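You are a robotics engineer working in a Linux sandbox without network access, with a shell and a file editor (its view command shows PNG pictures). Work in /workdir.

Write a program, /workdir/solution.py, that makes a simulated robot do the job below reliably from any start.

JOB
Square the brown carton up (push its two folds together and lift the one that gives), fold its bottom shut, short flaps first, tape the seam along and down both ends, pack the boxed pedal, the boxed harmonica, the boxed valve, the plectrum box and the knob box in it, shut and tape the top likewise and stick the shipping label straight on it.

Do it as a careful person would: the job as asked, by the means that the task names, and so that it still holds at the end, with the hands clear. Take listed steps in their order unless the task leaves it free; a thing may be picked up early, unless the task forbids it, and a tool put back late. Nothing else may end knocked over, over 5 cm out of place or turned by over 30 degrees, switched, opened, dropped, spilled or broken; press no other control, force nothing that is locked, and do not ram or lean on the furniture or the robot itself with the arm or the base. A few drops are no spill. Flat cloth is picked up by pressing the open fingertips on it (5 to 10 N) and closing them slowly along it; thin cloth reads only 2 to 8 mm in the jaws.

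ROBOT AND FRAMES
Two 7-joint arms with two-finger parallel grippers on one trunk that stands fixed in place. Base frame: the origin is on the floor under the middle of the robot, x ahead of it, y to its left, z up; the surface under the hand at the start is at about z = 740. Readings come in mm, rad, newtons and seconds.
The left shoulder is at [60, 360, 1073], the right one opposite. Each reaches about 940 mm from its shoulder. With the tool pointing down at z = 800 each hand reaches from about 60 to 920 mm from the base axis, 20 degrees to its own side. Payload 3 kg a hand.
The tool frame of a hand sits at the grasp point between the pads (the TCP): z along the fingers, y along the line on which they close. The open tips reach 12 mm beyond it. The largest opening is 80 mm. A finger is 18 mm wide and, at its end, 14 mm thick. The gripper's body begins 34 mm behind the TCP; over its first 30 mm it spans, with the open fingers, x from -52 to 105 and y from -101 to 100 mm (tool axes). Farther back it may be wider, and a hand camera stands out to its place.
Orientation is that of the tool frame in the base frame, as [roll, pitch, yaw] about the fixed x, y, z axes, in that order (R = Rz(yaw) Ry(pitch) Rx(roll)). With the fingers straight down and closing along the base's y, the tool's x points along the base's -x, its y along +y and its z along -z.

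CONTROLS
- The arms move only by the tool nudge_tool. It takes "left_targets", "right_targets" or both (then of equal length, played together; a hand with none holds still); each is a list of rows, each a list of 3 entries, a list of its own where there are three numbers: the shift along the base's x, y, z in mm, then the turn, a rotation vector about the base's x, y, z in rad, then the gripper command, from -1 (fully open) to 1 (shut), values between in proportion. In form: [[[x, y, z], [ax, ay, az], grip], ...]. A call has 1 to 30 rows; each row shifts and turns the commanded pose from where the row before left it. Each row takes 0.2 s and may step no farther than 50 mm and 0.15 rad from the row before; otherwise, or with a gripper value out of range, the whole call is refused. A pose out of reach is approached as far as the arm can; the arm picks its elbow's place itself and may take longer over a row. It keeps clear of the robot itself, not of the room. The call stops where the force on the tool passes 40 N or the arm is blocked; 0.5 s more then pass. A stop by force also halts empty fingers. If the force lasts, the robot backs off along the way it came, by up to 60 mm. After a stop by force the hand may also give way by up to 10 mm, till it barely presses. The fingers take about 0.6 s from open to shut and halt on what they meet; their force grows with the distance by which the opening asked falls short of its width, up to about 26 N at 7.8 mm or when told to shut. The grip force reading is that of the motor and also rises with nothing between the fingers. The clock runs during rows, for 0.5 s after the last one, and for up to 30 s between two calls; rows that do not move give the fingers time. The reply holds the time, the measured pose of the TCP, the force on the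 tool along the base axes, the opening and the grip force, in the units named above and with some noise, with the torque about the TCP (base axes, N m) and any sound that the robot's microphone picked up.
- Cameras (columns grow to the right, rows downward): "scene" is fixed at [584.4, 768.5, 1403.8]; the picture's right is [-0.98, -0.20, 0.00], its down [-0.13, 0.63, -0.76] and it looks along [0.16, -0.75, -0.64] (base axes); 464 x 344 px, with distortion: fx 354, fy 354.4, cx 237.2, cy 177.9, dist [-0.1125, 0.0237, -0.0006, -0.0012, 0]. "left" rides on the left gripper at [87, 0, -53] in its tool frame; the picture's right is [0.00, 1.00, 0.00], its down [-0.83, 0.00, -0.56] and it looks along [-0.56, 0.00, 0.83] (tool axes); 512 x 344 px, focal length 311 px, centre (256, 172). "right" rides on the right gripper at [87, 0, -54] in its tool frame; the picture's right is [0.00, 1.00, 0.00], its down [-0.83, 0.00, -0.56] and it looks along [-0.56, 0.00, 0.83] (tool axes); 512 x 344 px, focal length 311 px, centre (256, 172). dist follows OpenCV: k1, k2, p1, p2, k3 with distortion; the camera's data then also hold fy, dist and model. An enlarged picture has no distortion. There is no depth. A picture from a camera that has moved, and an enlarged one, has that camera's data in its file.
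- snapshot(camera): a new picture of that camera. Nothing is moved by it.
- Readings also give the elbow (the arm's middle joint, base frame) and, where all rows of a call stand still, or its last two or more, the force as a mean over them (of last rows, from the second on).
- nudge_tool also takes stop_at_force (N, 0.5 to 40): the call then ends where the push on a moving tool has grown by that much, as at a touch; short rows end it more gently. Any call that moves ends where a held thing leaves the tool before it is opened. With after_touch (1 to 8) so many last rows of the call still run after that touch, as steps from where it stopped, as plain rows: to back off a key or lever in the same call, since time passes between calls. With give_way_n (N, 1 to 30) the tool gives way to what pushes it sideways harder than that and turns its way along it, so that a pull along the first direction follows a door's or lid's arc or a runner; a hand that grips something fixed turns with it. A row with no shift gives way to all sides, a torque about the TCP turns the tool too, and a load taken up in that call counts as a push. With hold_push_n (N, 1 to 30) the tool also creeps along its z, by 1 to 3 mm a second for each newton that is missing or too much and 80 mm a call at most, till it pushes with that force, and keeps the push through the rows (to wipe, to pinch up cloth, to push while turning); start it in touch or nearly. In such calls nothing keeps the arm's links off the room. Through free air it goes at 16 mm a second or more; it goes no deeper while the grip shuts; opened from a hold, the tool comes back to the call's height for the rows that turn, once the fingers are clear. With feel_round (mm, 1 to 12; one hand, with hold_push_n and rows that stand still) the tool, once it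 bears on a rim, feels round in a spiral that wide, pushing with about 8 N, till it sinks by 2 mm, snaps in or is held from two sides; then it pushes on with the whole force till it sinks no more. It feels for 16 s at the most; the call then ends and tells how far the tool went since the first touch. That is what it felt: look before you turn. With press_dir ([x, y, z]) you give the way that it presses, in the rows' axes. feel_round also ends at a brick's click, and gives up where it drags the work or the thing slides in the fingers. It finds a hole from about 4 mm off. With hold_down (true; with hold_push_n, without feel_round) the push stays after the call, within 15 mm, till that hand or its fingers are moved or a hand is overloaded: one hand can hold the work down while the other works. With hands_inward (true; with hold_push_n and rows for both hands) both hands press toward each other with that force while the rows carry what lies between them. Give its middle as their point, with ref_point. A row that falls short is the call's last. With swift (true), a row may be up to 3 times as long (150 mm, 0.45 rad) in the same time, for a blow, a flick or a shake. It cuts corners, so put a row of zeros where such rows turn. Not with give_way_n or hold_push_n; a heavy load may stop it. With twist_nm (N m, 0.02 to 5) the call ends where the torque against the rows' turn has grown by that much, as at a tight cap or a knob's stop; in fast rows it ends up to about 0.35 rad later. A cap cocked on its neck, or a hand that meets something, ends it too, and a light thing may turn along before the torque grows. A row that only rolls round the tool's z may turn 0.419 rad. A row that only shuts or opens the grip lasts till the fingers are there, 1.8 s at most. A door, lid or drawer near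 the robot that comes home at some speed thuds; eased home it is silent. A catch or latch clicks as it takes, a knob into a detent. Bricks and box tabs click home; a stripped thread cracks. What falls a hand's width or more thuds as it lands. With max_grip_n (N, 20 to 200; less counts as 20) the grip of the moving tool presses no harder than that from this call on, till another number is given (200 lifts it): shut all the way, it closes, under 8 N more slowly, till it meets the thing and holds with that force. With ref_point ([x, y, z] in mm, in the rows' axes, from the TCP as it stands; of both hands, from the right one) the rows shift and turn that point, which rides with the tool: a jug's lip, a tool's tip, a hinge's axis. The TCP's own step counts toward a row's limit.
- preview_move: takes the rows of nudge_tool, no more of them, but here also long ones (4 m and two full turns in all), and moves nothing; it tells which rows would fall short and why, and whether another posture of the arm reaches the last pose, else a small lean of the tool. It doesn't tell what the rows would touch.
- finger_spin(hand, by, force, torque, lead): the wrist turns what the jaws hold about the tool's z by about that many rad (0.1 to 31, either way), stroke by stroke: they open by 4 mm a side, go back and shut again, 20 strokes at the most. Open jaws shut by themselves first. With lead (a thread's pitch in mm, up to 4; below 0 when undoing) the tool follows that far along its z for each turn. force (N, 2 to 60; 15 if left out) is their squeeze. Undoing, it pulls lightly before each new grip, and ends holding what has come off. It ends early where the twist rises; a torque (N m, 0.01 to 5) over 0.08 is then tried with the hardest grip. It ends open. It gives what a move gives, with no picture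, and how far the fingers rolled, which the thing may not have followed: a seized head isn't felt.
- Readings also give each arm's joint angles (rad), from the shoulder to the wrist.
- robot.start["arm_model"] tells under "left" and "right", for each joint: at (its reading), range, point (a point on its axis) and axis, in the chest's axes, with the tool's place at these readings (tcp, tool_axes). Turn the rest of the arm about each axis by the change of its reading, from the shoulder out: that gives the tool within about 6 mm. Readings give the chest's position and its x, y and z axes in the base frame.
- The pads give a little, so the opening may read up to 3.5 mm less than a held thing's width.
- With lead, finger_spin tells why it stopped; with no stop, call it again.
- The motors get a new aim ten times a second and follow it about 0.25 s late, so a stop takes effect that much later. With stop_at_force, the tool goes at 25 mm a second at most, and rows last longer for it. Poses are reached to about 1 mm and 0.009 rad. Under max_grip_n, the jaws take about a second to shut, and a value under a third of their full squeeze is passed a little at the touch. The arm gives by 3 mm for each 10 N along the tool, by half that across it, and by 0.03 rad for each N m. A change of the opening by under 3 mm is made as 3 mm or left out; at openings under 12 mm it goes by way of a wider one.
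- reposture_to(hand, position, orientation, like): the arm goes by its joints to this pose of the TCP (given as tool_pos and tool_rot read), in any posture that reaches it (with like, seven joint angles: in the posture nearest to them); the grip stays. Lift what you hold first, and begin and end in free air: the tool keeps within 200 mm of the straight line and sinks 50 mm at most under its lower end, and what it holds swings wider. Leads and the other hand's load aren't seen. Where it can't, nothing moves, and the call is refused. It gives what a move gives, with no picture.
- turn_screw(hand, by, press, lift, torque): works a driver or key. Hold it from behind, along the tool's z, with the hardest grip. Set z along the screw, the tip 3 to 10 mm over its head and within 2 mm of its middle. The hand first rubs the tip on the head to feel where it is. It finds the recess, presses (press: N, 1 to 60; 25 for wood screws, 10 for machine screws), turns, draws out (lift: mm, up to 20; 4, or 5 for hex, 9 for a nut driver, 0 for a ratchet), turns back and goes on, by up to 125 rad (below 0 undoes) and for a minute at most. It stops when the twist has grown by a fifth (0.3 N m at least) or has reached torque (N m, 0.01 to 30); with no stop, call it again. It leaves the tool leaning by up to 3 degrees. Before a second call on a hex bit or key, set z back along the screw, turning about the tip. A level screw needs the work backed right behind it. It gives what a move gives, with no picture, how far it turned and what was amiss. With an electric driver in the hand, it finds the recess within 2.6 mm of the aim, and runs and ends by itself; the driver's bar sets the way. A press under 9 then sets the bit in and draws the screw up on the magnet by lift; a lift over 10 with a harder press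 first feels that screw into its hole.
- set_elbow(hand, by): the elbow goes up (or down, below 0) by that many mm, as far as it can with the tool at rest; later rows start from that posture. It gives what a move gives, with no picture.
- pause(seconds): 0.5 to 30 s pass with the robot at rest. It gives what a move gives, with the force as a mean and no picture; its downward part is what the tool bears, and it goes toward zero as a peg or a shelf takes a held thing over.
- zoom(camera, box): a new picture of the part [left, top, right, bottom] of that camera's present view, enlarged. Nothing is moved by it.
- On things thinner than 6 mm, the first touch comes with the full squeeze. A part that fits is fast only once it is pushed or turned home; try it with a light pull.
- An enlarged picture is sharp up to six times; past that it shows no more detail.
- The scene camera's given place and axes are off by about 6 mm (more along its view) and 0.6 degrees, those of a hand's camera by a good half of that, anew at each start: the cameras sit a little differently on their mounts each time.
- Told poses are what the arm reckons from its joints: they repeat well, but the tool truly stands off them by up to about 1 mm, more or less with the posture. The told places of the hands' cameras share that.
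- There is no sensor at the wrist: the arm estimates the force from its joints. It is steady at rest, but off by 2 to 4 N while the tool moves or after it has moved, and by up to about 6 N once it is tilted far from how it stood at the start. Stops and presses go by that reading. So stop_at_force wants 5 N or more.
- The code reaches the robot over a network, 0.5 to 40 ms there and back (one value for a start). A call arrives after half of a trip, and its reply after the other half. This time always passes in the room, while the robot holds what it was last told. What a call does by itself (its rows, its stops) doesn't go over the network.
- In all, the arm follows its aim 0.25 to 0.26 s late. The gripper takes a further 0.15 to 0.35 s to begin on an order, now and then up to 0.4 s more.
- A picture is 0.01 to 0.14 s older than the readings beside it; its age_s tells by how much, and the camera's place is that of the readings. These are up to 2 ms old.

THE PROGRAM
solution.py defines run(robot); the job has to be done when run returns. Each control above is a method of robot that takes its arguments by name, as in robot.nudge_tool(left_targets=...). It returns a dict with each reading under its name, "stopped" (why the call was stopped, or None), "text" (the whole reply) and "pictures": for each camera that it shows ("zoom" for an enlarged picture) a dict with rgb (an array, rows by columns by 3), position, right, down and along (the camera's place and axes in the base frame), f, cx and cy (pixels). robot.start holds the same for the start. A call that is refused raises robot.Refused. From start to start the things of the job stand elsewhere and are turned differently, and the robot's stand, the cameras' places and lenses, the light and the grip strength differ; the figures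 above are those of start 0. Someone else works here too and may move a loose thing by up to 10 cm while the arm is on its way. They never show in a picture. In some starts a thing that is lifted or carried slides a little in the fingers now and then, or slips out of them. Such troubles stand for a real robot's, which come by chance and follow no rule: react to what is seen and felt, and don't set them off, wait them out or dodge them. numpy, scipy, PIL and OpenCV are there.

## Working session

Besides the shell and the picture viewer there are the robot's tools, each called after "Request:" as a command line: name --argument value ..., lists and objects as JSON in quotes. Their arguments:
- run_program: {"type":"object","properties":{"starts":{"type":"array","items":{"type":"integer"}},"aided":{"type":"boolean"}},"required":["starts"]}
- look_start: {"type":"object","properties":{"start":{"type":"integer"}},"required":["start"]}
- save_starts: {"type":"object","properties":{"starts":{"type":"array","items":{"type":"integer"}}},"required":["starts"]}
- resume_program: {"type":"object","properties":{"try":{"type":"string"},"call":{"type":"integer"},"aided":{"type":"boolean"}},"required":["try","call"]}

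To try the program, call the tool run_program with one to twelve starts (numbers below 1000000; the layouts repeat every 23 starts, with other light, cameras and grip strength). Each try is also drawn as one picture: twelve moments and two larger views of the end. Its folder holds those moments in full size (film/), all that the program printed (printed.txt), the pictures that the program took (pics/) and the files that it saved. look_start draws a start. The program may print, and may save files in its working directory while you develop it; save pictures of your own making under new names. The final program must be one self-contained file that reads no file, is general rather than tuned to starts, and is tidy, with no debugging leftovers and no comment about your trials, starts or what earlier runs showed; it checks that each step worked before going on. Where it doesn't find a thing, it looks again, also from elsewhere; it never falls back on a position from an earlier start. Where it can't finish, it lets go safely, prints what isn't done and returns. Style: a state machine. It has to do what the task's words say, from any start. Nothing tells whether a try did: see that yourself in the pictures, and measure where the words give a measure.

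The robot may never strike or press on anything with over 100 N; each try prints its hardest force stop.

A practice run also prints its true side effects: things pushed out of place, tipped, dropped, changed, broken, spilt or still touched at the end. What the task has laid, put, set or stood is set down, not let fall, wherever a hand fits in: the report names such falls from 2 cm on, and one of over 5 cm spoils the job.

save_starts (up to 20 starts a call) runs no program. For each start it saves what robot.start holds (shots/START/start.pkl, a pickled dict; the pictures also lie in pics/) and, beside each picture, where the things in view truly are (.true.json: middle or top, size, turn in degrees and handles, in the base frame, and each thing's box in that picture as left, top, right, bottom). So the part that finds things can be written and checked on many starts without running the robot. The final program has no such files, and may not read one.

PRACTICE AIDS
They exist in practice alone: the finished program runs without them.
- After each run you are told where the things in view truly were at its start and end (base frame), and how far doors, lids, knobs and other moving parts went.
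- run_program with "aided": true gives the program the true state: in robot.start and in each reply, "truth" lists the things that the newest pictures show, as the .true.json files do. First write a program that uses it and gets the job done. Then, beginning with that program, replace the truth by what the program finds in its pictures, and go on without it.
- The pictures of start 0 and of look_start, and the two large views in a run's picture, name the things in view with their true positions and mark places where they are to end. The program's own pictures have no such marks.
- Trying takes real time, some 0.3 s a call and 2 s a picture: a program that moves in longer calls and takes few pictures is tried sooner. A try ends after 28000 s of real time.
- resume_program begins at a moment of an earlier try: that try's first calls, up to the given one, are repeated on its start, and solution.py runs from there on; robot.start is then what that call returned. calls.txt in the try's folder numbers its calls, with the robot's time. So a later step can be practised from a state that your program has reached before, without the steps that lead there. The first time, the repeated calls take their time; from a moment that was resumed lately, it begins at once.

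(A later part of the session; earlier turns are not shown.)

View /workdir/tmp/m.png

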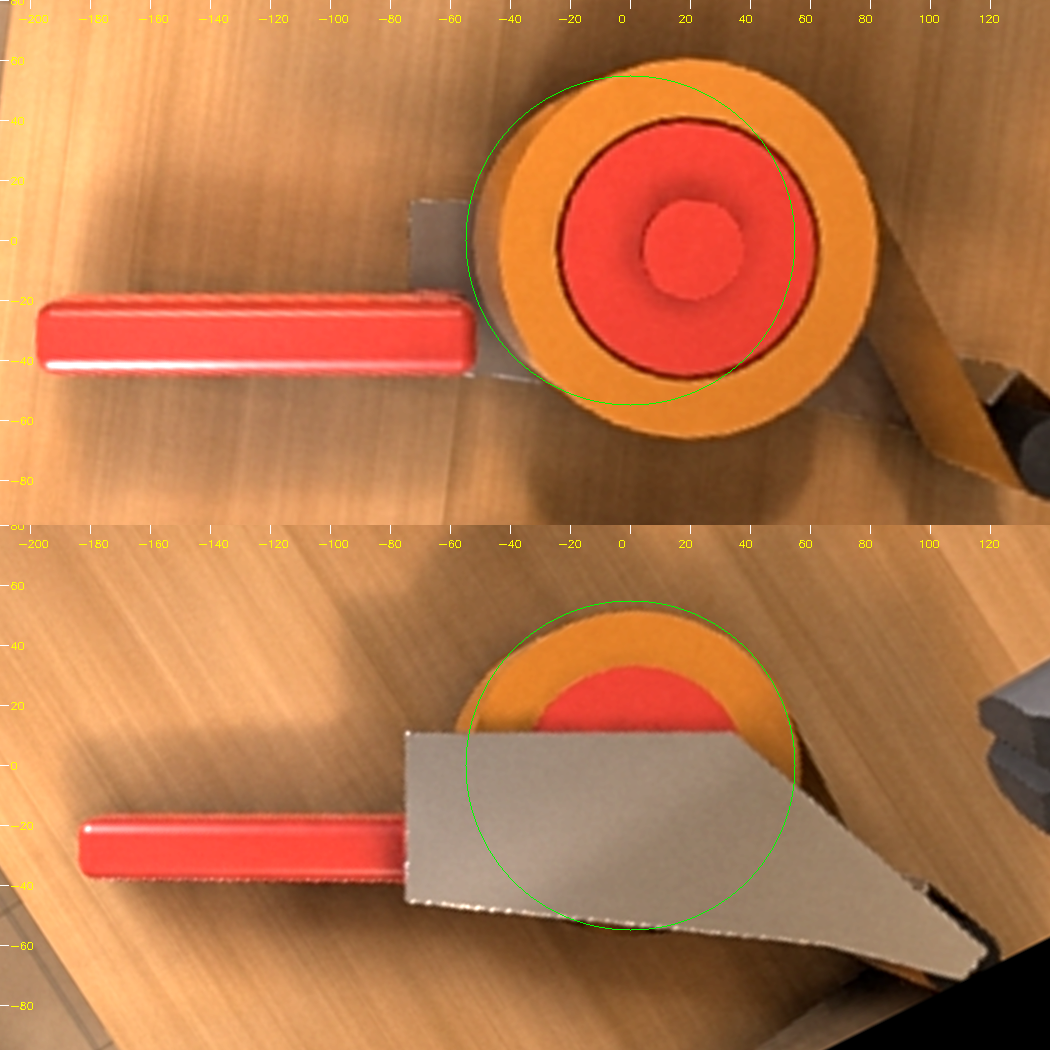

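```bash
cd /workdir && wc -l src/* && cat src/p1_geometry.py src/p3_arms.py
```

```text
   70 src/p1_geometry.py
  117 src/p2_vision.py
  197 src/p3_arms.py
  499 src/p4_things.py
  792 src/p5_job.py
 1675 total
"""Erect, tape, pack and label a carton with two arms.

Lengths are in mm and angles in degrees, in the robot's base frame, unless a name says otherwise.
"""
import contextlib
import functools
import itertools
import math
from collections import Counter
from dataclasses import dataclass, replace

import cv2
import numpy as np
from scipy.optimize import least_squares
from scipy.spatial.transform import Rotation


class Setback(Exception):
    """A step did not have the effect that it should have had."""


class Dropped(Setback):
    """The thing in the hand has slipped out of it."""


# ---------------------------------------------------------------------------- geometry

X, Y, Z = np.eye(3)
DOWN = np.diag([-1.0, 1.0, -1.0])       # tool pointing down, its camera toward the robot
SIDE = {"left": 1, "right": -1}
TABLE = 740.0


def vec(*values):
    return np.array(values, float)


def unit(v):
    return v / np.linalg.norm(v, axis=-1, keepdims=True)


def sind(angle):
    return math.sin(math.radians(angle))


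def cosd(angle):
    return math.cos(math.radians(angle))


def rot(axis, angle):
    return Rotation.from_rotvec(unit(axis) * math.radians(angle)).as_matrix()


def frame(z, x):
    """The orientation with this z axis whose x axis comes nearest to x."""
    z = unit(z)
    y = unit(np.cross(z, x))
    return np.column_stack([np.cross(y, z), y, z])


def wrapped(angle, period):
    """The angle modulo period, centred on zero."""
    return (angle + period / 2) % period - period / 2


def placed(points, pose):
    """Points given in a thing's own frame, with the thing at pose (x, y, yaw)."""
    return points @ rot(Z, pose[2]).T + vec(pose[0], pose[1], 0)


# ---------------------------------------------------------------------------- arms

# Points on the outside of a gripper's body, its camera and its wrist, in the tool's frame.
HAND = vec(*itertools.product((-20, 20), (-101, 101), (-34, -56, -78, -100)),
           *itertools.product((72, 105), (-20, 20), (-52, -86)),
           *itertools.product((-52,), (-17, 17), (-48, -86, -110, -135, -160)))


@dataclass(frozen=True)
class Aim:
    """A place, an orientation and an opening for a hand; None leaves it as it is."""
    at: np.ndarray = None
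    axes: np.ndarray = None
    opening: float = None

    def moved(self, shift):
        return replace(self, at=self.at + shift)

    def backed(self, distance):
        return self.moved(-distance * self.axes[:, 2])


def shoulder(hand):
    return vec(60, 360 * SIDE[hand], 1073)


def in_reach(hand, aim, limit=692):
    flange = shoulder(hand) - aim.backed(207).at
    along = flange @ aim.axes[:, 2]
    return math.hypot(along, math.sqrt(flange @ flange - along ** 2) - 88) < limit


def leaned(hand, aim):
    """The aim, with the wrist leaned toward the shoulder as far as is needed to reach it."""
    axis = np.cross(aim.at - shoulder(hand), Z)
    for angle in range(40):
        trial = replace(aim, axes=rot(axis, angle) @ aim.axes)
        if in_reach(hand, trial):
            break
    return trial


def turning(hand, start, end, count):
    """The turns that lead from one orientation to another in count steps, round the way that the wrist can go."""
    def swing_and_twist(axes):
        axis = np.cross(-Z, axes[:, 2])
        swing = unit(axis + 1e-12) * math.atan2(np.linalg.norm(axis), -axes[2, 2])
        rest = Rotation.from_rotvec(-swing).as_matrix() @ axes @ DOWN
        middle = -1.45 * SIDE[hand]
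        return np.r_[swing, middle + wrapped(math.atan2(rest[1, 0], rest[0, 0]) - middle, 2 * math.pi)]

    direct = Rotation.from_matrix(end @ start.T)
    if direct.magnitude() < (0.5 if max(start[2, 2], end[2, 2]) < -0.4 else 2.3):
        return Rotation.from_rotvec(np.outer(np.linspace(0, 1, count + 1), direct.as_rotvec()))
    path = np.linspace(swing_and_twist(start), swing_and_twist(end), count + 1)
    turns = Rotation.from_rotvec(path[:, :3]) * Rotation.from_rotvec(np.outer(path[:, 3], Z))
    return turns * turns[0].inv()


def both(aim_for):
    """A stage for both hands from a function of the hand and its side."""
    return {hand: aim_for(hand, side) for hand, side in SIDE.items()}


class Arms:
    """Moves the hands through aims and keeps track of what they were last told."""

    def __init__(self, robot):
        self.robot = robot
        self.reply = robot.start
        self.aim = {hand: self.pose(hand) for hand in SIDE}
        self.heard = ""

    def pose(self, hand):
        axes = Rotation.from_euler("xyz", self.reply[hand + "_tool_rot"]).as_matrix()
        return Aim(vec(*self.reply[hand + "_tool_pos"]), axes, self.reply[hand + "_opening"])

    def force(self, hand):
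        return vec(*self.reply[hand + "_force"])

    def resync(self, hand):
        self.aim[hand] = replace(self.pose(hand), opening=self.aim[hand].opening)

    def settle(self, hand):
        """Let a hand come to rest in free air, and take out what its aim has drifted from where it is."""
        self.move(hand, Aim(), wait=2)
        if math.dist(self.pose(hand).at, self.aim[hand].at) > 1.5:
            self.resync(hand)

    def rows(self, stages, step, turn):
        """The rows of nudge_tool that lead through the stages, by hand."""
        rows = {hand: [] for stage in stages for hand in stage}
        for stage in stages:
            legs, count = {}, 1
            for hand in rows:
                start = self.aim[hand]
                asked = {name: value for name, value in vars(stage.get(hand, start)).items() if value is not None}
                self.aim[hand] = end = replace(start, **asked)
                legs[hand] = start, end
                path = turning(hand, start.axes, end.axes, 12)
                swing = 12.2 * math.degrees((path[1:] * path[:-1].inv()).magnitude().max())
                count = max(count, math.ceil(math.dist(start.at, end.at) / step), math.ceil(swing / turn))
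            for hand, (start, end) in legs.items():
                path = turning(hand, start.axes, end.axes, count)
                grip = float(np.clip(1 - end.opening / 40, -1, 1))
                rows[hand] += [[((end.at - start.at) / count).tolist(), spin.tolist(), grip]
                               for spin in (path[1:] * path[:-1].inv()).as_rotvec()]
        return rows

    def go(self, *stages, step=45, turn=8, wait=0, strict=True, **options):
        """Go through the stages ({hand: Aim}), step mm and turn degrees a row, then stand for wait rows.

        Returns whether a touch that was asked for ended the move.
        """
        due = {hand: aim.at for hand, aim in self.aim.items()}
        rows = self.rows(list(stages) + [{}] * wait, step, turn)
        for first in range(0, max(map(len, rows.values())), 30):
            batch = {hand: own[first:first + 30] for hand, own in rows.items()}
            self.reply = self.robot.nudge_tool(**{hand + "_targets": batch[hand] for hand in rows}, **options)
            self.heard += "".join(line for line in self.reply["text"].splitlines() if "heard" in line)
            stopped = self.reply["stopped"] or ""
            due = {hand: due[hand] + np.sum([row[0] for row in batch[hand]], axis=0) for hand in rows}
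            short = [] if stopped or "hold_push_n" in options else self.short_of(due)
            if stopped or short:
                break
        touched = "as was asked" in stopped
        for hand in rows:
            if stopped or short or "hold_push_n" in options:
                self.resync(hand)
        if strict and "left the tool" in stopped:
            raise Dropped(stopped)
        if strict and not touched and (stopped or short):
            raise Setback(stopped or f"the {short[0]} hand did not get to its aim")
        return touched

    def short_of(self, due):
        """The hands that are not at these places, even when given time to get there."""
        def short():
            return [hand for hand, at in due.items()
                    if math.dist(self.pose(hand).at, at) > 8 + 0.8 * np.linalg.norm(self.force(hand))]

        if short():
            self.pause(1)
        return short()

    def move(self, hand, *aims, **options):
        return self.go(*({hand: aim} for aim in aims), **options)

    def shift(self, hand, by, **options):
        return self.move(hand, self.aim[hand].moved(by), **options)

    def touch_down(self, hand, aim, force=6):
        """Go slowly toward an aim, and ease off if something is met on the way; returns whether it was."""
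        touched = self.move(hand, aim, step=3, stop_at_force=force)
        if touched:
            self.shift(hand, 1.5 * Z)
        return touched

    def grip(self, hand, opening):
        """Open or shut the fingers; returns the opening that they came to."""
        self.move(hand, Aim(opening=opening), wait=5)
        return self.pose(hand).opening

    def pause(self, seconds):
        self.reply = self.robot.pause(seconds=seconds)

    def hold_down(self, hand, force, **options):
        self.move(hand, Aim(), wait=5, hold_push_n=force, hold_down=True, **options)

    def lift_off(self, hand, height=45):
        self.shift(hand, height * Z, step=10, strict=False)
        self.resync(hand)

    def park(self, *hands):
        """Raise the hands, bring them to their own sides, and give the arms their usual posture."""
        def raised(hand, aim):
            return leaned(hand, aim.moved(max(0, 1000 - aim.at[2]) * Z))

        rest = both(lambda hand, side: Aim(vec(500, 420 * side, 1080), DOWN, 80))
        away = [hand for hand in hands or SIDE if math.dist(self.aim[hand].at, rest[hand].at) > 10]
        if away:
            self.go({hand: raised(hand, self.aim[hand]) for hand in away}, {hand: rest[hand] for hand in away},
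                    strict=False)
        usual = vec(0, -0.33, 0, 2.4, 0, 1.07, 0)
        for hand in away:
            if np.abs(self.reply[hand + "_joint angles"] - usual).max() > 0.45:
                self.reposture(hand, rest[hand], usual)
            elif math.dist(self.pose(hand).at, rest[hand].at) > 2:
                self.settle(hand)

    def reposture(self, hand, aim, joints):
        """Go to an aim through free air, in the posture nearest to these joint angles."""
        self.reply = self.robot.reposture_to(hand=hand, position=aim.at.tolist(), like=joints.tolist(),
                                             orientation=Rotation.from_matrix(aim.axes).as_euler("xyz").tolist())
        self.resync(hand)
```

```bash
cd /workdir && sed -n 1,480p src/p5_job.py
```

```text
# ---------------------------------------------------------------------------- poses of the hands

def pointing(way, lean, camera):
    """Fingers down, leaning by lean toward way; the camera is on the side given."""
    return frame(way * sind(lean) - Z * cosd(lean), x=camera)


def touching(hand, point, normal, axes):
    """Shut fingertips on a point of a surface that has this normal."""
    for _ in range(3):
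        aim = Aim(point - axes @ vec(9 * np.clip(-normal @ axes[:, 0] / 0.15, -1, 1), 0, 12), axes, 0)
        axes = leaned(hand, aim).axes
    return aim


def clamping(point, turn, half, spin):
    """Both hands' fingertips on the walls that stand half to either side of point, spun about that line."""
    way = vec(sind(spin), 0, -cosd(spin))
    return both(lambda hand, side: Aim(point + turn @ Y * side * (half + 13.6),
                                       turn @ frame(way * sind(12) - side * Y * cosd(12), x=-way), 40))


def shifted(stage, shift):
    """A stage with each hand moved by shift(side)."""
    return {hand: leaned(hand, aim.moved(shift(SIDE[hand]))) for hand, aim in stage.items()}


def raised(stage, height):
    return shifted(stage, lambda side: height * Z)


def gun_grip(gun, roll=0):
    """The right hand on the handle of the gun that lies at this pose."""
    return Aim(placed(GUN_GRIP, gun), rot(Z, gun[2]) @ rot(X, -roll) @ rot(Y, -GUN_SLANT) @ DOWN, 50)


def goods_grip(block, height, bench, flap):
    """The left hand on a block, at about this height over its top, and the width held.

    It leans as the arm's reach demands, the bench on its left and the carton's flap on its right, whose upper
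    corners are given. A small block may be taken by either pair of sides, and be drawn away from the bench
    by the closing fingers.
    """
    top, floor, small, options = block.top(), block.corners()[:, 2].min(), block.size[0] < 50, []
    for axis, drawn in itertools.product((0, 1), (0, 6, 12)) if small else [(0, 0)]:
        along, width = unit(block.axes[:, axis] * vec(1, 1, 0)), block.size[1 - axis]
        along *= np.sign(along @ vec(0.4, 1, 0))
        across, opening = np.cross(Z, along), width + 14 + 2 * drawn
        middle = block.centre - drawn * np.sign(across.sum()) * across
        for pitch, roll in itertools.product(range(0, 46, 3), range(-26, 27)):
            axes = rot(along, roll) @ pointing(along, pitch, along)
            tips = np.abs(axes[2]) @ (9, opening / 2 + 14, 12)      # how far the open fingers reach under the TCP
            aim = Aim(vec(*middle[:2], max(top + height - 6 * sind(abs(roll)), floor + 2 + tips)), axes, opening)
            bite = top - aim.at[2] + np.abs(axes[2]) @ (4, -width / 2, 12)
            outside = aim.at + HAND @ axes.T
            gap = min(((outside - bench) * vec(-1, -1, 1)).max(1).min(), (outside - flap).max(1).min(),
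                      outside[:, 2].min() - BOARD_LEVEL)
            if bite > 5 and in_reach("left", aim, 702):
                cost = abs(roll) + abs(pitch - 18) / 2 + 4 * axis + drawn / 2 + 3 * max(0, 10 - gap) + 3 * max(0, 10 - bite)
                options.append((cost, aim, width))
    if not options:
        raise Setback("it lies out of reach")
    return min(options, key=lambda option: option[0])[1:]


def label_grip(tip, forward, pitch):
    """The right hand with its fingertips at tip, pointing forward and down, one finger over the other.

    It is slewed in the plane of its pads, which lifts its camera over the bench on the right.
    """
    axes = frame(forward * cosd(pitch) - Z * sind(pitch), x=np.cross(forward, Z)) @ rot(Y, 20)
    return Aim(tip - 12 * axes[:, 2], axes)


# ---------------------------------------------------------------------------- the job

class Job:
    """The state machine. Each state is a method that does one step, checks it, and returns the next state."""

    TRIES = 4

    def __init__(self, robot):
        self.arms = Arms(robot)
        self.eyes = Eyes(self.arms)
        self.flat = vec(690, 0, 0)          # poses (x, y, yaw) as last seen
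        self.board = self.gun = self.gun_place = self.label = None
        self.edge = self.left_end = None    # of the table
        self.carton = None
        self.roller = ROLLER
        self.packed = {}                    # blocks in the carton, by item
        self.held = None                    # item in the left hand, and where it was taken from
        self.places = []                    # where the next item is to be looked for
        self.to_do = ["square the carton", "stand the carton on end", "fold the bottom", "tape the bottom",
                      "turn the carton upright", *(f"pack the {item.name}" for item in GOODS),
                      "fold the top", "tape the top", "stick the label on"]

    def run(self):
        state, tries = self.survey, Counter()
        while state:
            key = state, self.to_do[0]
            tries[key] += 1
            if tries[key] > self.TRIES * (2 if state in (self.pick, self.tidy_gun) else 1):
                if state != self.tidy_gun or self.next_step() in (self.tidy_gun, self.take_gun):
                    break
                state = self.next_step()
            try:
                state = state()
            except (Setback, self.arms.robot.Refused) as trouble:
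                print(f"{state.__name__}: {trouble}")
                state = self.recover(state)
        self.let_go()
        print("Not done: " + ", ".join(self.to_do) if self.to_do else "The carton is packed, taped and labelled.")

    def done(self, step):
        if step in self.to_do:
            self.to_do.remove(step)

    def next_step(self):
        """The state that begins the first step that is still to do."""
        states = {"stand": self.stand, "fold": self.spread_long, "tape": self.take_gun, "turn": self.turn_upright,
                  "pack": self.spread_long, "stick": self.take_label, "put": self.tidy_gun}
        return states[self.to_do[0].split()[0]] if self.to_do else None

    @property
    def end(self):
        return "top" if self.carton.stance == "upright" else "bottom"

    def back_off(self):
        for hand in SIDE:
            self.arms.resync(hand)
            aim = self.arms.aim[hand]
            if aim.at[2] < 1000:
                self.arms.move(hand, aim.backed(15), aim.backed(15).moved(60 * Z), step=15, strict=False)

    def recover(self, state):
        """Get the hands clear after a setback, and choose the state that tries again."""
        self.back_off()
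        if self.holds_gun():
            self.arms.park("left")
            return self.return_gun
        if self.held and self.arms.pose("left").opening > 15:
            return self.put_back
        self.held = None
        self.arms.park()
        return {self.align: self.overbend if self.carton else self.align, self.square: self.align,
                self.fold_short: self.spread_long, self.fold_long: self.spread_long, self.take_gun: self.tidy_gun,
                self.tape: self.check_tape, self.return_gun: self.check_tape, self.stow: self.pick,
                self.put_back: self.pick, self.take_label: self.press_label, self.stick_label: self.press_label,
                self.press_label: self.take_label}.get(state, state)

    def let_go(self):
        try:
            if self.holds_gun():
                self.return_gun()
            if self.held:
                self.put_back()
        except (Setback, self.arms.robot.Refused):
            self.back_off()
        self.arms.park()

    def see_carton(self, **expected):
        self.arms.park("right")
        self.carton = self.eyes.carton(replace(self.carton, **expected))
        return self.carton

    def off_board(self, points):
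        """How far the nearest of these points is from the goods board."""
        return (np.abs((points - vec(*self.board[:2], 0)) @ rot(Z, self.board[2]))[..., :2] - (155, 85)).max(-1).min()

    def room(self, points):
        """How far the nearest of these points is from the goods board or the gun's roll."""
        return min(self.off_board(points), np.linalg.norm(points[:, :2] - self.gun[:2], axis=1).min() - 55)

    def work_place(self, stance):
        """Where the carton has to stand for the gun to reach both its ends."""
        x = min(self.edge + 150, 662 if stance == "upright" else 675)
        return Carton(x, self.lane(78.5), -8, stance)

    def lane(self, half):
        """Where along y a carton this wide keeps off the gun, and the wrist that clamps it off the bench on the left."""
        return float(np.clip(-15, self.gun_place[1] + 190, self.left_end - 335 - half))

    # ------------------------------------------------------------------------ squaring

    def survey(self):
        arms, eyes = self.arms, self.eyes
        arms.park()
        self.flat = eyes.calibrate("left", eyes.flat(self.flat))
        self.board, (self.edge, self.left_end, _) = eyes.board(self.flat)
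        arms.park("left")
        self.flat = eyes.calibrate("right", self.flat)
        self.gun = eyes.gun(self.flat + vec(60, -260, 0))
        self.label = eyes.label(self.gun + vec(-30, -170, 0), 330)
        if self.gun_place is None:
            places = [self.gun + vec(x, y, 0) for x in range(-40, 41, 4) for y in range(0, 41, 4) if math.hypot(x, y) < 42]
            self.gun_place = max(places, key=lambda pose: min(self.feeder_gap(gun_grip(pose)), 6)
                                 - 0.05 * math.dist(pose, self.gun) - 0.02 * pose[1])
        arms.park("right")
        return self.align

    def align(self):
        """Slide the flat carton to lie square with the table's edge, with room for a finger at each fold."""
        arms = self.arms
        needs = np.vstack([flat_outline(25)[:, 0], vec((-34, 209, 0), (34, 209, 0), (-34, -209, 0), (-6, -209, 0))])
        goal = max((vec(self.edge + x, (self.gun[1] + self.board[1]) / 2 + y, 0)
                    for x in range(135, 156, 10) for y in range(-70, 40, 2)),
                   key=lambda pose: min(self.room(placed(needs, pose)), 12) - 0.02 * math.dist(pose[:2], self.flat[:2]))
        self.flat = self.eyes.flat(self.flat)
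        if (self.room(placed(needs, self.flat)) > min(self.room(placed(needs, goal)) - 2, 4)
                and 130 < self.flat[0] - self.edge < 162 and abs(self.flat[2]) < 5):
            return self.square

        def pressing(pose, heights):
            return both(lambda hand, side: Aim(placed(vec(0, 115 * side, heights[hand]), pose),
                                               rot(Z, pose[2]) @ pointing(X, 8, side * Y), 0))

        heights = dict.fromkeys(SIDE, 772)
        arms.go(raised(pressing(self.flat, heights), 120), pressing(self.flat, heights), step=30)
        for hand in SIDE:
            if not arms.shift(hand, -20 * Z, step=3, stop_at_force=6):
                raise Setback("the flat carton is not under the fingers")
            heights[hand] = arms.pose(hand).at[2] - 3
        arms.go(pressing(self.flat, heights), pressing(goal, heights), step=6, turn=2, strict=False)
        arms.go(raised(pressing(goal, heights), 150), step=25)
        arms.park("right")
        self.flat = goal
        return self.align

    def square(self):
        """Push the two folds together and lift the right one, which gives."""
        def spot(left, ahead, up):
            return Aim(placed(vec(ahead, 75 + left, TABLE + up), self.flat))

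        def lifting(angle, squeeze):
            return {"left": spot(118 - squeeze, 0, 15),
                    "right": spot(squeeze - 119 - 150 * cosd(angle), -20, 11.75 + 150 * sind(angle))}

        arms, turn = self.arms, rot(Z, self.flat[2])
        beside = {"left": Aim(spot(125, 0, 15).at, turn @ pointing(-Y, 8, Y), 40),
                  "right": Aim(spot(-275, -20, 17).at, turn @ pointing(X, 15, -Y), 0)}
        arms.go(raised(beside, 130), raised(beside, 25), step=30)
        if arms.go(beside, step=5, stop_at_force=8):
            arms.go(raised(beside, 130))
            return self.survey
        arms.go(lifting(2, 14), step=2.5)
        arms.go(lifting(10, 14), step=2)
        arms.go(*map(lifting, (15, 20, 25, 30, 40, 50, 60), (10, 6, 3, 1, 0, 0, 0)), step=8)
        arms.pause(8)
        arms.move("right", *(lifting(*step)["right"] for step in ((50, 0), (40, -2), (30, -8), (25, -25))), step=10)
        arms.go({"left": spot(140, 0, 200), "right": spot(-290, -20, 200)})
        self.carton = Carton(*placed(vec(0, 5, 0), self.flat)[:2], self.flat[2], "lying", skew=64)
        return self.overbend

    def overbend(self):
        """Hold the lowest flap down and bend the corners past square, so that they spring back to it."""
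        try:
            arms, carton = self.arms, self.see_carton()
        except Setback:
            return self.align
        if carton.skew < 6:
            self.done("square the carton")
            return self.tidy_gun
        ahead, left = -carton.near, carton.left

        def spot(leftward, forward, up):
            return vec(carton.x, carton.y, TABLE + up) + (leftward + 76.75 * sind(carton.skew)) * left + forward * ahead

        def pushing(angle):
            if angle <= 90:
                return Aim(spot(-121 - 150 * cosd(angle), -10, 7 + 150 * sind(angle)), frame(-Z, x=-left), 0)
            return Aim(spot(-110 - 140 * cosd(angle) - 15 * sind(angle), -10, 3.5 + 140 * sind(angle) - 15 * cosd(angle)),
                       pointing(left, (angle - 80) / 2, -left), 0)

        angle, flat_hand = 90 - carton.skew, pointing(ahead, 60, -ahead)
        start = pushing(angle).moved(-18 * left)
        arms.go({"left": Aim(spot(60, -220, 200), frame(-Z, x=-ahead), 0), "right": start.moved(70 * Z - 60 * left)})
        arms.move("left", Aim(spot(-40, -190, 80), flat_hand), Aim(spot(-40, -160, 32)))
        try:
            arms.move("left", Aim(spot(-40, -118, 26)))
            if not arms.shift("left", -22 * Z, step=3, stop_at_force=6):
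                raise Setback("the lowest flap is not under the fingers")
            arms.shift("left", -6 * Z, step=3)
            arms.move("right", start.moved(40 * Z), start, step=20)
            for angles in ([*np.arange(angle, 90, 10), 90], [100, 110, 120, 130, 140]):
                arms.move("right", *map(pushing, angles), step=10, strict=False)
            arms.pause(12)
            arms.move("right", *map(pushing, (130, 120, 110, 100, 90, 80)), pushing(75).moved(70 * Z - 30 * left), step=15)
        finally:
            arms.move("left", Aim(spot(-40, -122, 30)), Aim(spot(-40, -190, 60)),
                      Aim(spot(0, -230, 200), frame(-Z, x=-ahead)))
        x, y, _ = spot(0, 0, 0)
        self.carton = replace(carton, x=x, y=y, skew=-2)
        return self.overbend

    # ------------------------------------------------------------------------ turning the carton

    def tumble(self, half, spin, point, yaw, goal, goal_yaw, height):
        """Clamp the carton at point, tip it a quarter turn away from the robot, and set that point down at goal."""
        def hands(where, turn, gap=-4.5):
            return clamping(where, turn, half + gap, spin)

        arms, first, last = self.arms, rot(Z, yaw), rot(Z, goal_yaw) @ rot(Y, 90)
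        if arms.aim["right"].at[2] > 1000:
            arms.go(hands(point + 160 * Z, first, 45))
        arms.go(hands(point, first, 22), step=25)
        loose = arms.force("left") - arms.force("right")
        arms.go(hands(point, first), step=4, wait=2)
        if (arms.force("left") - arms.force("right") - loose) @ first @ Y < 6:
            arms.go(hands(point, first, 30), hands(point + 160 * Z, first, 45), step=20)
            raise Setback("the carton is not between the hands")
        middle = vec((point[0] + goal[0]) / 2, goal[1], height)
        arms.go(hands(point + 12 * Z, first), hands(vec(*point[:2], height), first), hands(middle, np.eye(3)),
                step=10, turn=2.3)
        arms.go(*(hands(middle, rot(Y, angle)) for angle in range(10, 91, 10)), turn=4)
        arms.go(hands(goal + 30 * Z, last), hands(goal, last), step=8, turn=2.3)
        arms.go(hands(goal, last, 22), step=6)
        return hands(goal + 190 * Z, last, 45), hands(goal + 200 * Z, rot(Y, spin - 45), 60)

    def stand(self):
        """Stand the carton on its upper flaps, so that its bottom is up."""
        carton = self.see_carton()
        self.arms.park()
        point = vec(carton.x, carton.y, TABLE + 118.5) + 15 * carton.near - 40 * sind(carton.skew) * carton.left
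        x, y = self.edge + 145, self.lane(113.5)
        self.arms.go(*self.tumble(113.5, 42, point, carton.yaw, vec(x + 40, y, TABLE + 141), 0, 930))
        self.carton = Carton(x, y, -90, "bottom up")
        return self.turn

    def turn(self):
        """Carry the carton by one short flap to its work place, with the seam toward the robot."""
        arms, carton, goal = self.arms, self.see_carton(), self.work_place(self.carton.stance)
        self.done("turn the carton upright" if self.end == "top" else "stand the carton on end")
        if math.dist((carton.x, carton.y), (goal.x, goal.y)) < 12 and abs(carton.yaw - goal.yaw) < 3.5:
            return self.spread_long

        def pinching(share, lift, opening=None):
            x, y, yaw = np.add((1 - share) * vec(carton.x, carton.y, carton.yaw), share * vec(goal.x, goal.y, goal.yaw))
            now = replace(carton, x=x, y=y, yaw=yaw)
            return Aim(now.on_flap(now.near, carton.flaps[0], 55, 0) + lift * Z, frame(-Z, x=now.left), opening)

        arms.move("left", pinching(0, 90, 44), pinching(0, 45))
        if arms.move("left", pinching(0, 0), step=5, stop_at_force=8) or not 0.8 < arms.grip("left", 0) < 8:
            arms.grip("left", 44)
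            raise Setback("the short flap is not between the fingers")
        arms.move("left", pinching(0, 8), *(pinching(share, 12) for share in np.linspace(0, 1, 12)), pinching(1, 0), step=10)
        arms.grip("left", 30)
        arms.shift("left", 80 * Z)
        self.carton = replace(goal, flaps=carton.flaps)
        return self.turn

    def turn_upright(self):
        """Tip the carton over its far end, and once more, onto its taped bottom."""
        carton, goal = self.see_carton(), self.work_place("upright")
        self.arms.park()
        x = goal.x + 35
        self.tumble(78.5, 45, carton.point(30, 0, -37), carton.yaw, vec(x, goal.y, TABLE + 143), 0, 952)
        self.arms.go(*self.tumble(78.5, 85, vec(x - 52, goal.y, TABLE + 158.5), 0,
                                  goal.point(-45, 0, -8), goal.yaw, 935))
        self.carton = goal
        return self.turn

    # ------------------------------------------------------------------------ flaps

    def spread(self, axis, angles, farthest, axes_at):
        """Bend two opposite flaps outward, both at once so that the carton stays where it is."""
        arms, carton = self.arms, self.carton

        def hands(angle):
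            def aim(hand, side):
                outward = side * axis
                return touching(hand, carton.on_flap(outward, angle, 62, -2),
                                -outward * cosd(angle) - Z * sind(angle), axes_at(hand, outward, angle))
            return both(aim)

        first = max(angles) + 8
        arms.go(shifted(hands(first), lambda side: 70 * Z + 130 * side * carton.left), raised(hands(first), 60))
        arms.go(hands(first), step=20)
        arms.go(*map(hands, np.linspace(first, farthest, 10)), step=8)
        arms.pause(12)
        arms.go(raised(hands(farthest * 0.62), 20), step=15)
        arms.go(raised(hands(farthest * 0.62), 90), step=20)
        arms.go(shifted(hands(farthest * 0.62), lambda side: 130 * Z + 150 * side * carton.left))

    def spread_long(self):
        carton = self.see_carton()
        if max(carton.flaps[2:]) < -28:
            return self.spread_short if self.end == "top" and len(self.packed) < len(GOODS) else self.fold_short
        if max(carton.flaps[2:]) > 25:      # they are being folded, and no longer let the fingers in
            return self.fold_long
        self.arms.park("left")
        self.spread(carton.left, carton.flaps[2:], -95,
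                    lambda hand, outward, angle: pointing(-outward, np.interp(angle, (-40, 0), (7, 14)), outward))
        self.carton = replace(carton, flaps=carton.flaps[:2] + (-55, -55))
        return self.spread_long

    def spread_short(self):
        carton = self.see_carton()
        if max(carton.flaps[:2]) < -32:
            return self.pick
        if max(carton.flaps[:2]) > 25:
            raise Setback("the short flaps do not let the fingers in")

        def axes_at(hand, outward, angle):
            lean = np.interp(angle, (-40, 4), (0, 0.14)) * (hand == "left")
            return frame(-Z - lean * outward - 0.36 * SIDE[hand] * carton.left, x=outward)

        self.arms.park("left")
        self.spread(carton.near, carton.flaps[:2], -68, axes_at)
        self.carton = replace(carton, flaps=(-40, -40) + carton.flaps[2:])
        return self.spread_short

    def folding(self, axis, angle, radius, leans, apart=0):
        """Both hands on the outside of two opposite flaps; spread flaps are taken by their free edges.

        The wrists lean away from the flaps by leans, and each toward its own side by apart.
        """
        def aim(hand, side):
            outward = side * axis
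            axes = rot(self.carton.near, side * apart) @ pointing(-outward, leans[hand], outward)
            if angle < 0:
                return touching(hand, self.carton.on_flap(outward, angle, 75, 2) - 20 * Z, outward, axes)
            return touching(hand, self.carton.on_flap(outward, angle, radius, 2),
                            outward * cosd(angle) + Z * sind(angle), axes)
        return both(aim)

    def fold_short(self):
        """Bend the short flaps well past level, so that they spring back to lie under the long ones."""
        arms, carton = self.arms, self.carton

        def hands(angle):
            return self.folding(carton.near, angle, np.interp(angle, (40, 100, 146), (55, 31, 29)),
                                {"left": np.interp(angle, (-14, 0, 60), (0, 8, 25)),
                                 "right": np.interp(angle, (-14, 0, 60), (0, 5, 14))},
                                np.interp(angle, (90, 146), (14, 2)))

        first = min(carton.flaps[:2]) - 6
        outside = shifted(hands(first), lambda side: 8 * side * carton.near)
        arms.park("left")
        over = carton.rim + 100 - outside["left"].at[2]
        arms.go(shifted(outside, lambda side: over * Z + 120 * side * carton.left), raised(outside, over))
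        arms.go(outside, step=20)
        arms.go(*map(hands, np.linspace(first, 146, math.ceil((146 - first) / 10) + 1)), step=6)
        for _ in range(3):
            arms.go({hand: arms.aim[hand].moved(aim.at - arms.pose(hand).at) for hand, aim in hands(146).items()},
                    step=3, wait=5)
        arms.pause(18)
        arms.go(raised(hands(130), 30), raised(hands(70), 55), step=15)
        arms.go(shifted(hands(70), lambda side: 100 * Z + 150 * side * carton.left))
        if min(self.see_carton(flaps=(88, 88) + carton.flaps[2:]).flaps[:2]) < 83:
            return self.fold_short
        return self.fold_long

    def fold_long(self):
        arms, carton = self.arms, self.carton

        def hands(angle):
            share = np.clip(angle / 60, 0, 1)
            stage = self.folding(carton.left, angle, np.interp(angle, (20, 88), (55, 40)), dict.fromkeys(SIDE, 17 * share))
            return shifted(stage, lambda side: 22 * side * share * carton.near)

        first = min(carton.flaps[2:]) - 8
        outside = shifted(hands(first), lambda side: 10 * side * carton.left)
        arms.park("left")
        arms.go(raised(outside, 90))
        arms.go(outside, step=20)
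        for angles in (np.linspace(first, max(first, 35), 9), np.linspace(max(first, 35), 88, 8)):
            arms.go(*map(hands, angles), step=7)
            if max(math.dist(arms.pose(hand).at, arms.aim[hand].at) for hand in SIDE) > 11:
                arms.go(raised(hands(angles[0]), 30), step=15)
                raise Setback("the long flaps catch on the short ones")
        arms.pause(12)
        arms.go(shifted(hands(88), lambda side: 100 * Z + 25 * side * carton.left), step=15)
        if min(self.see_carton(flaps=AJAR).flaps[2:]) < 34:
            return self.fold_long
        self.done(f"fold the {self.end}")
        return self.take_gun

    # ------------------------------------------------------------------------ tape

    def holds_gun(self):
```

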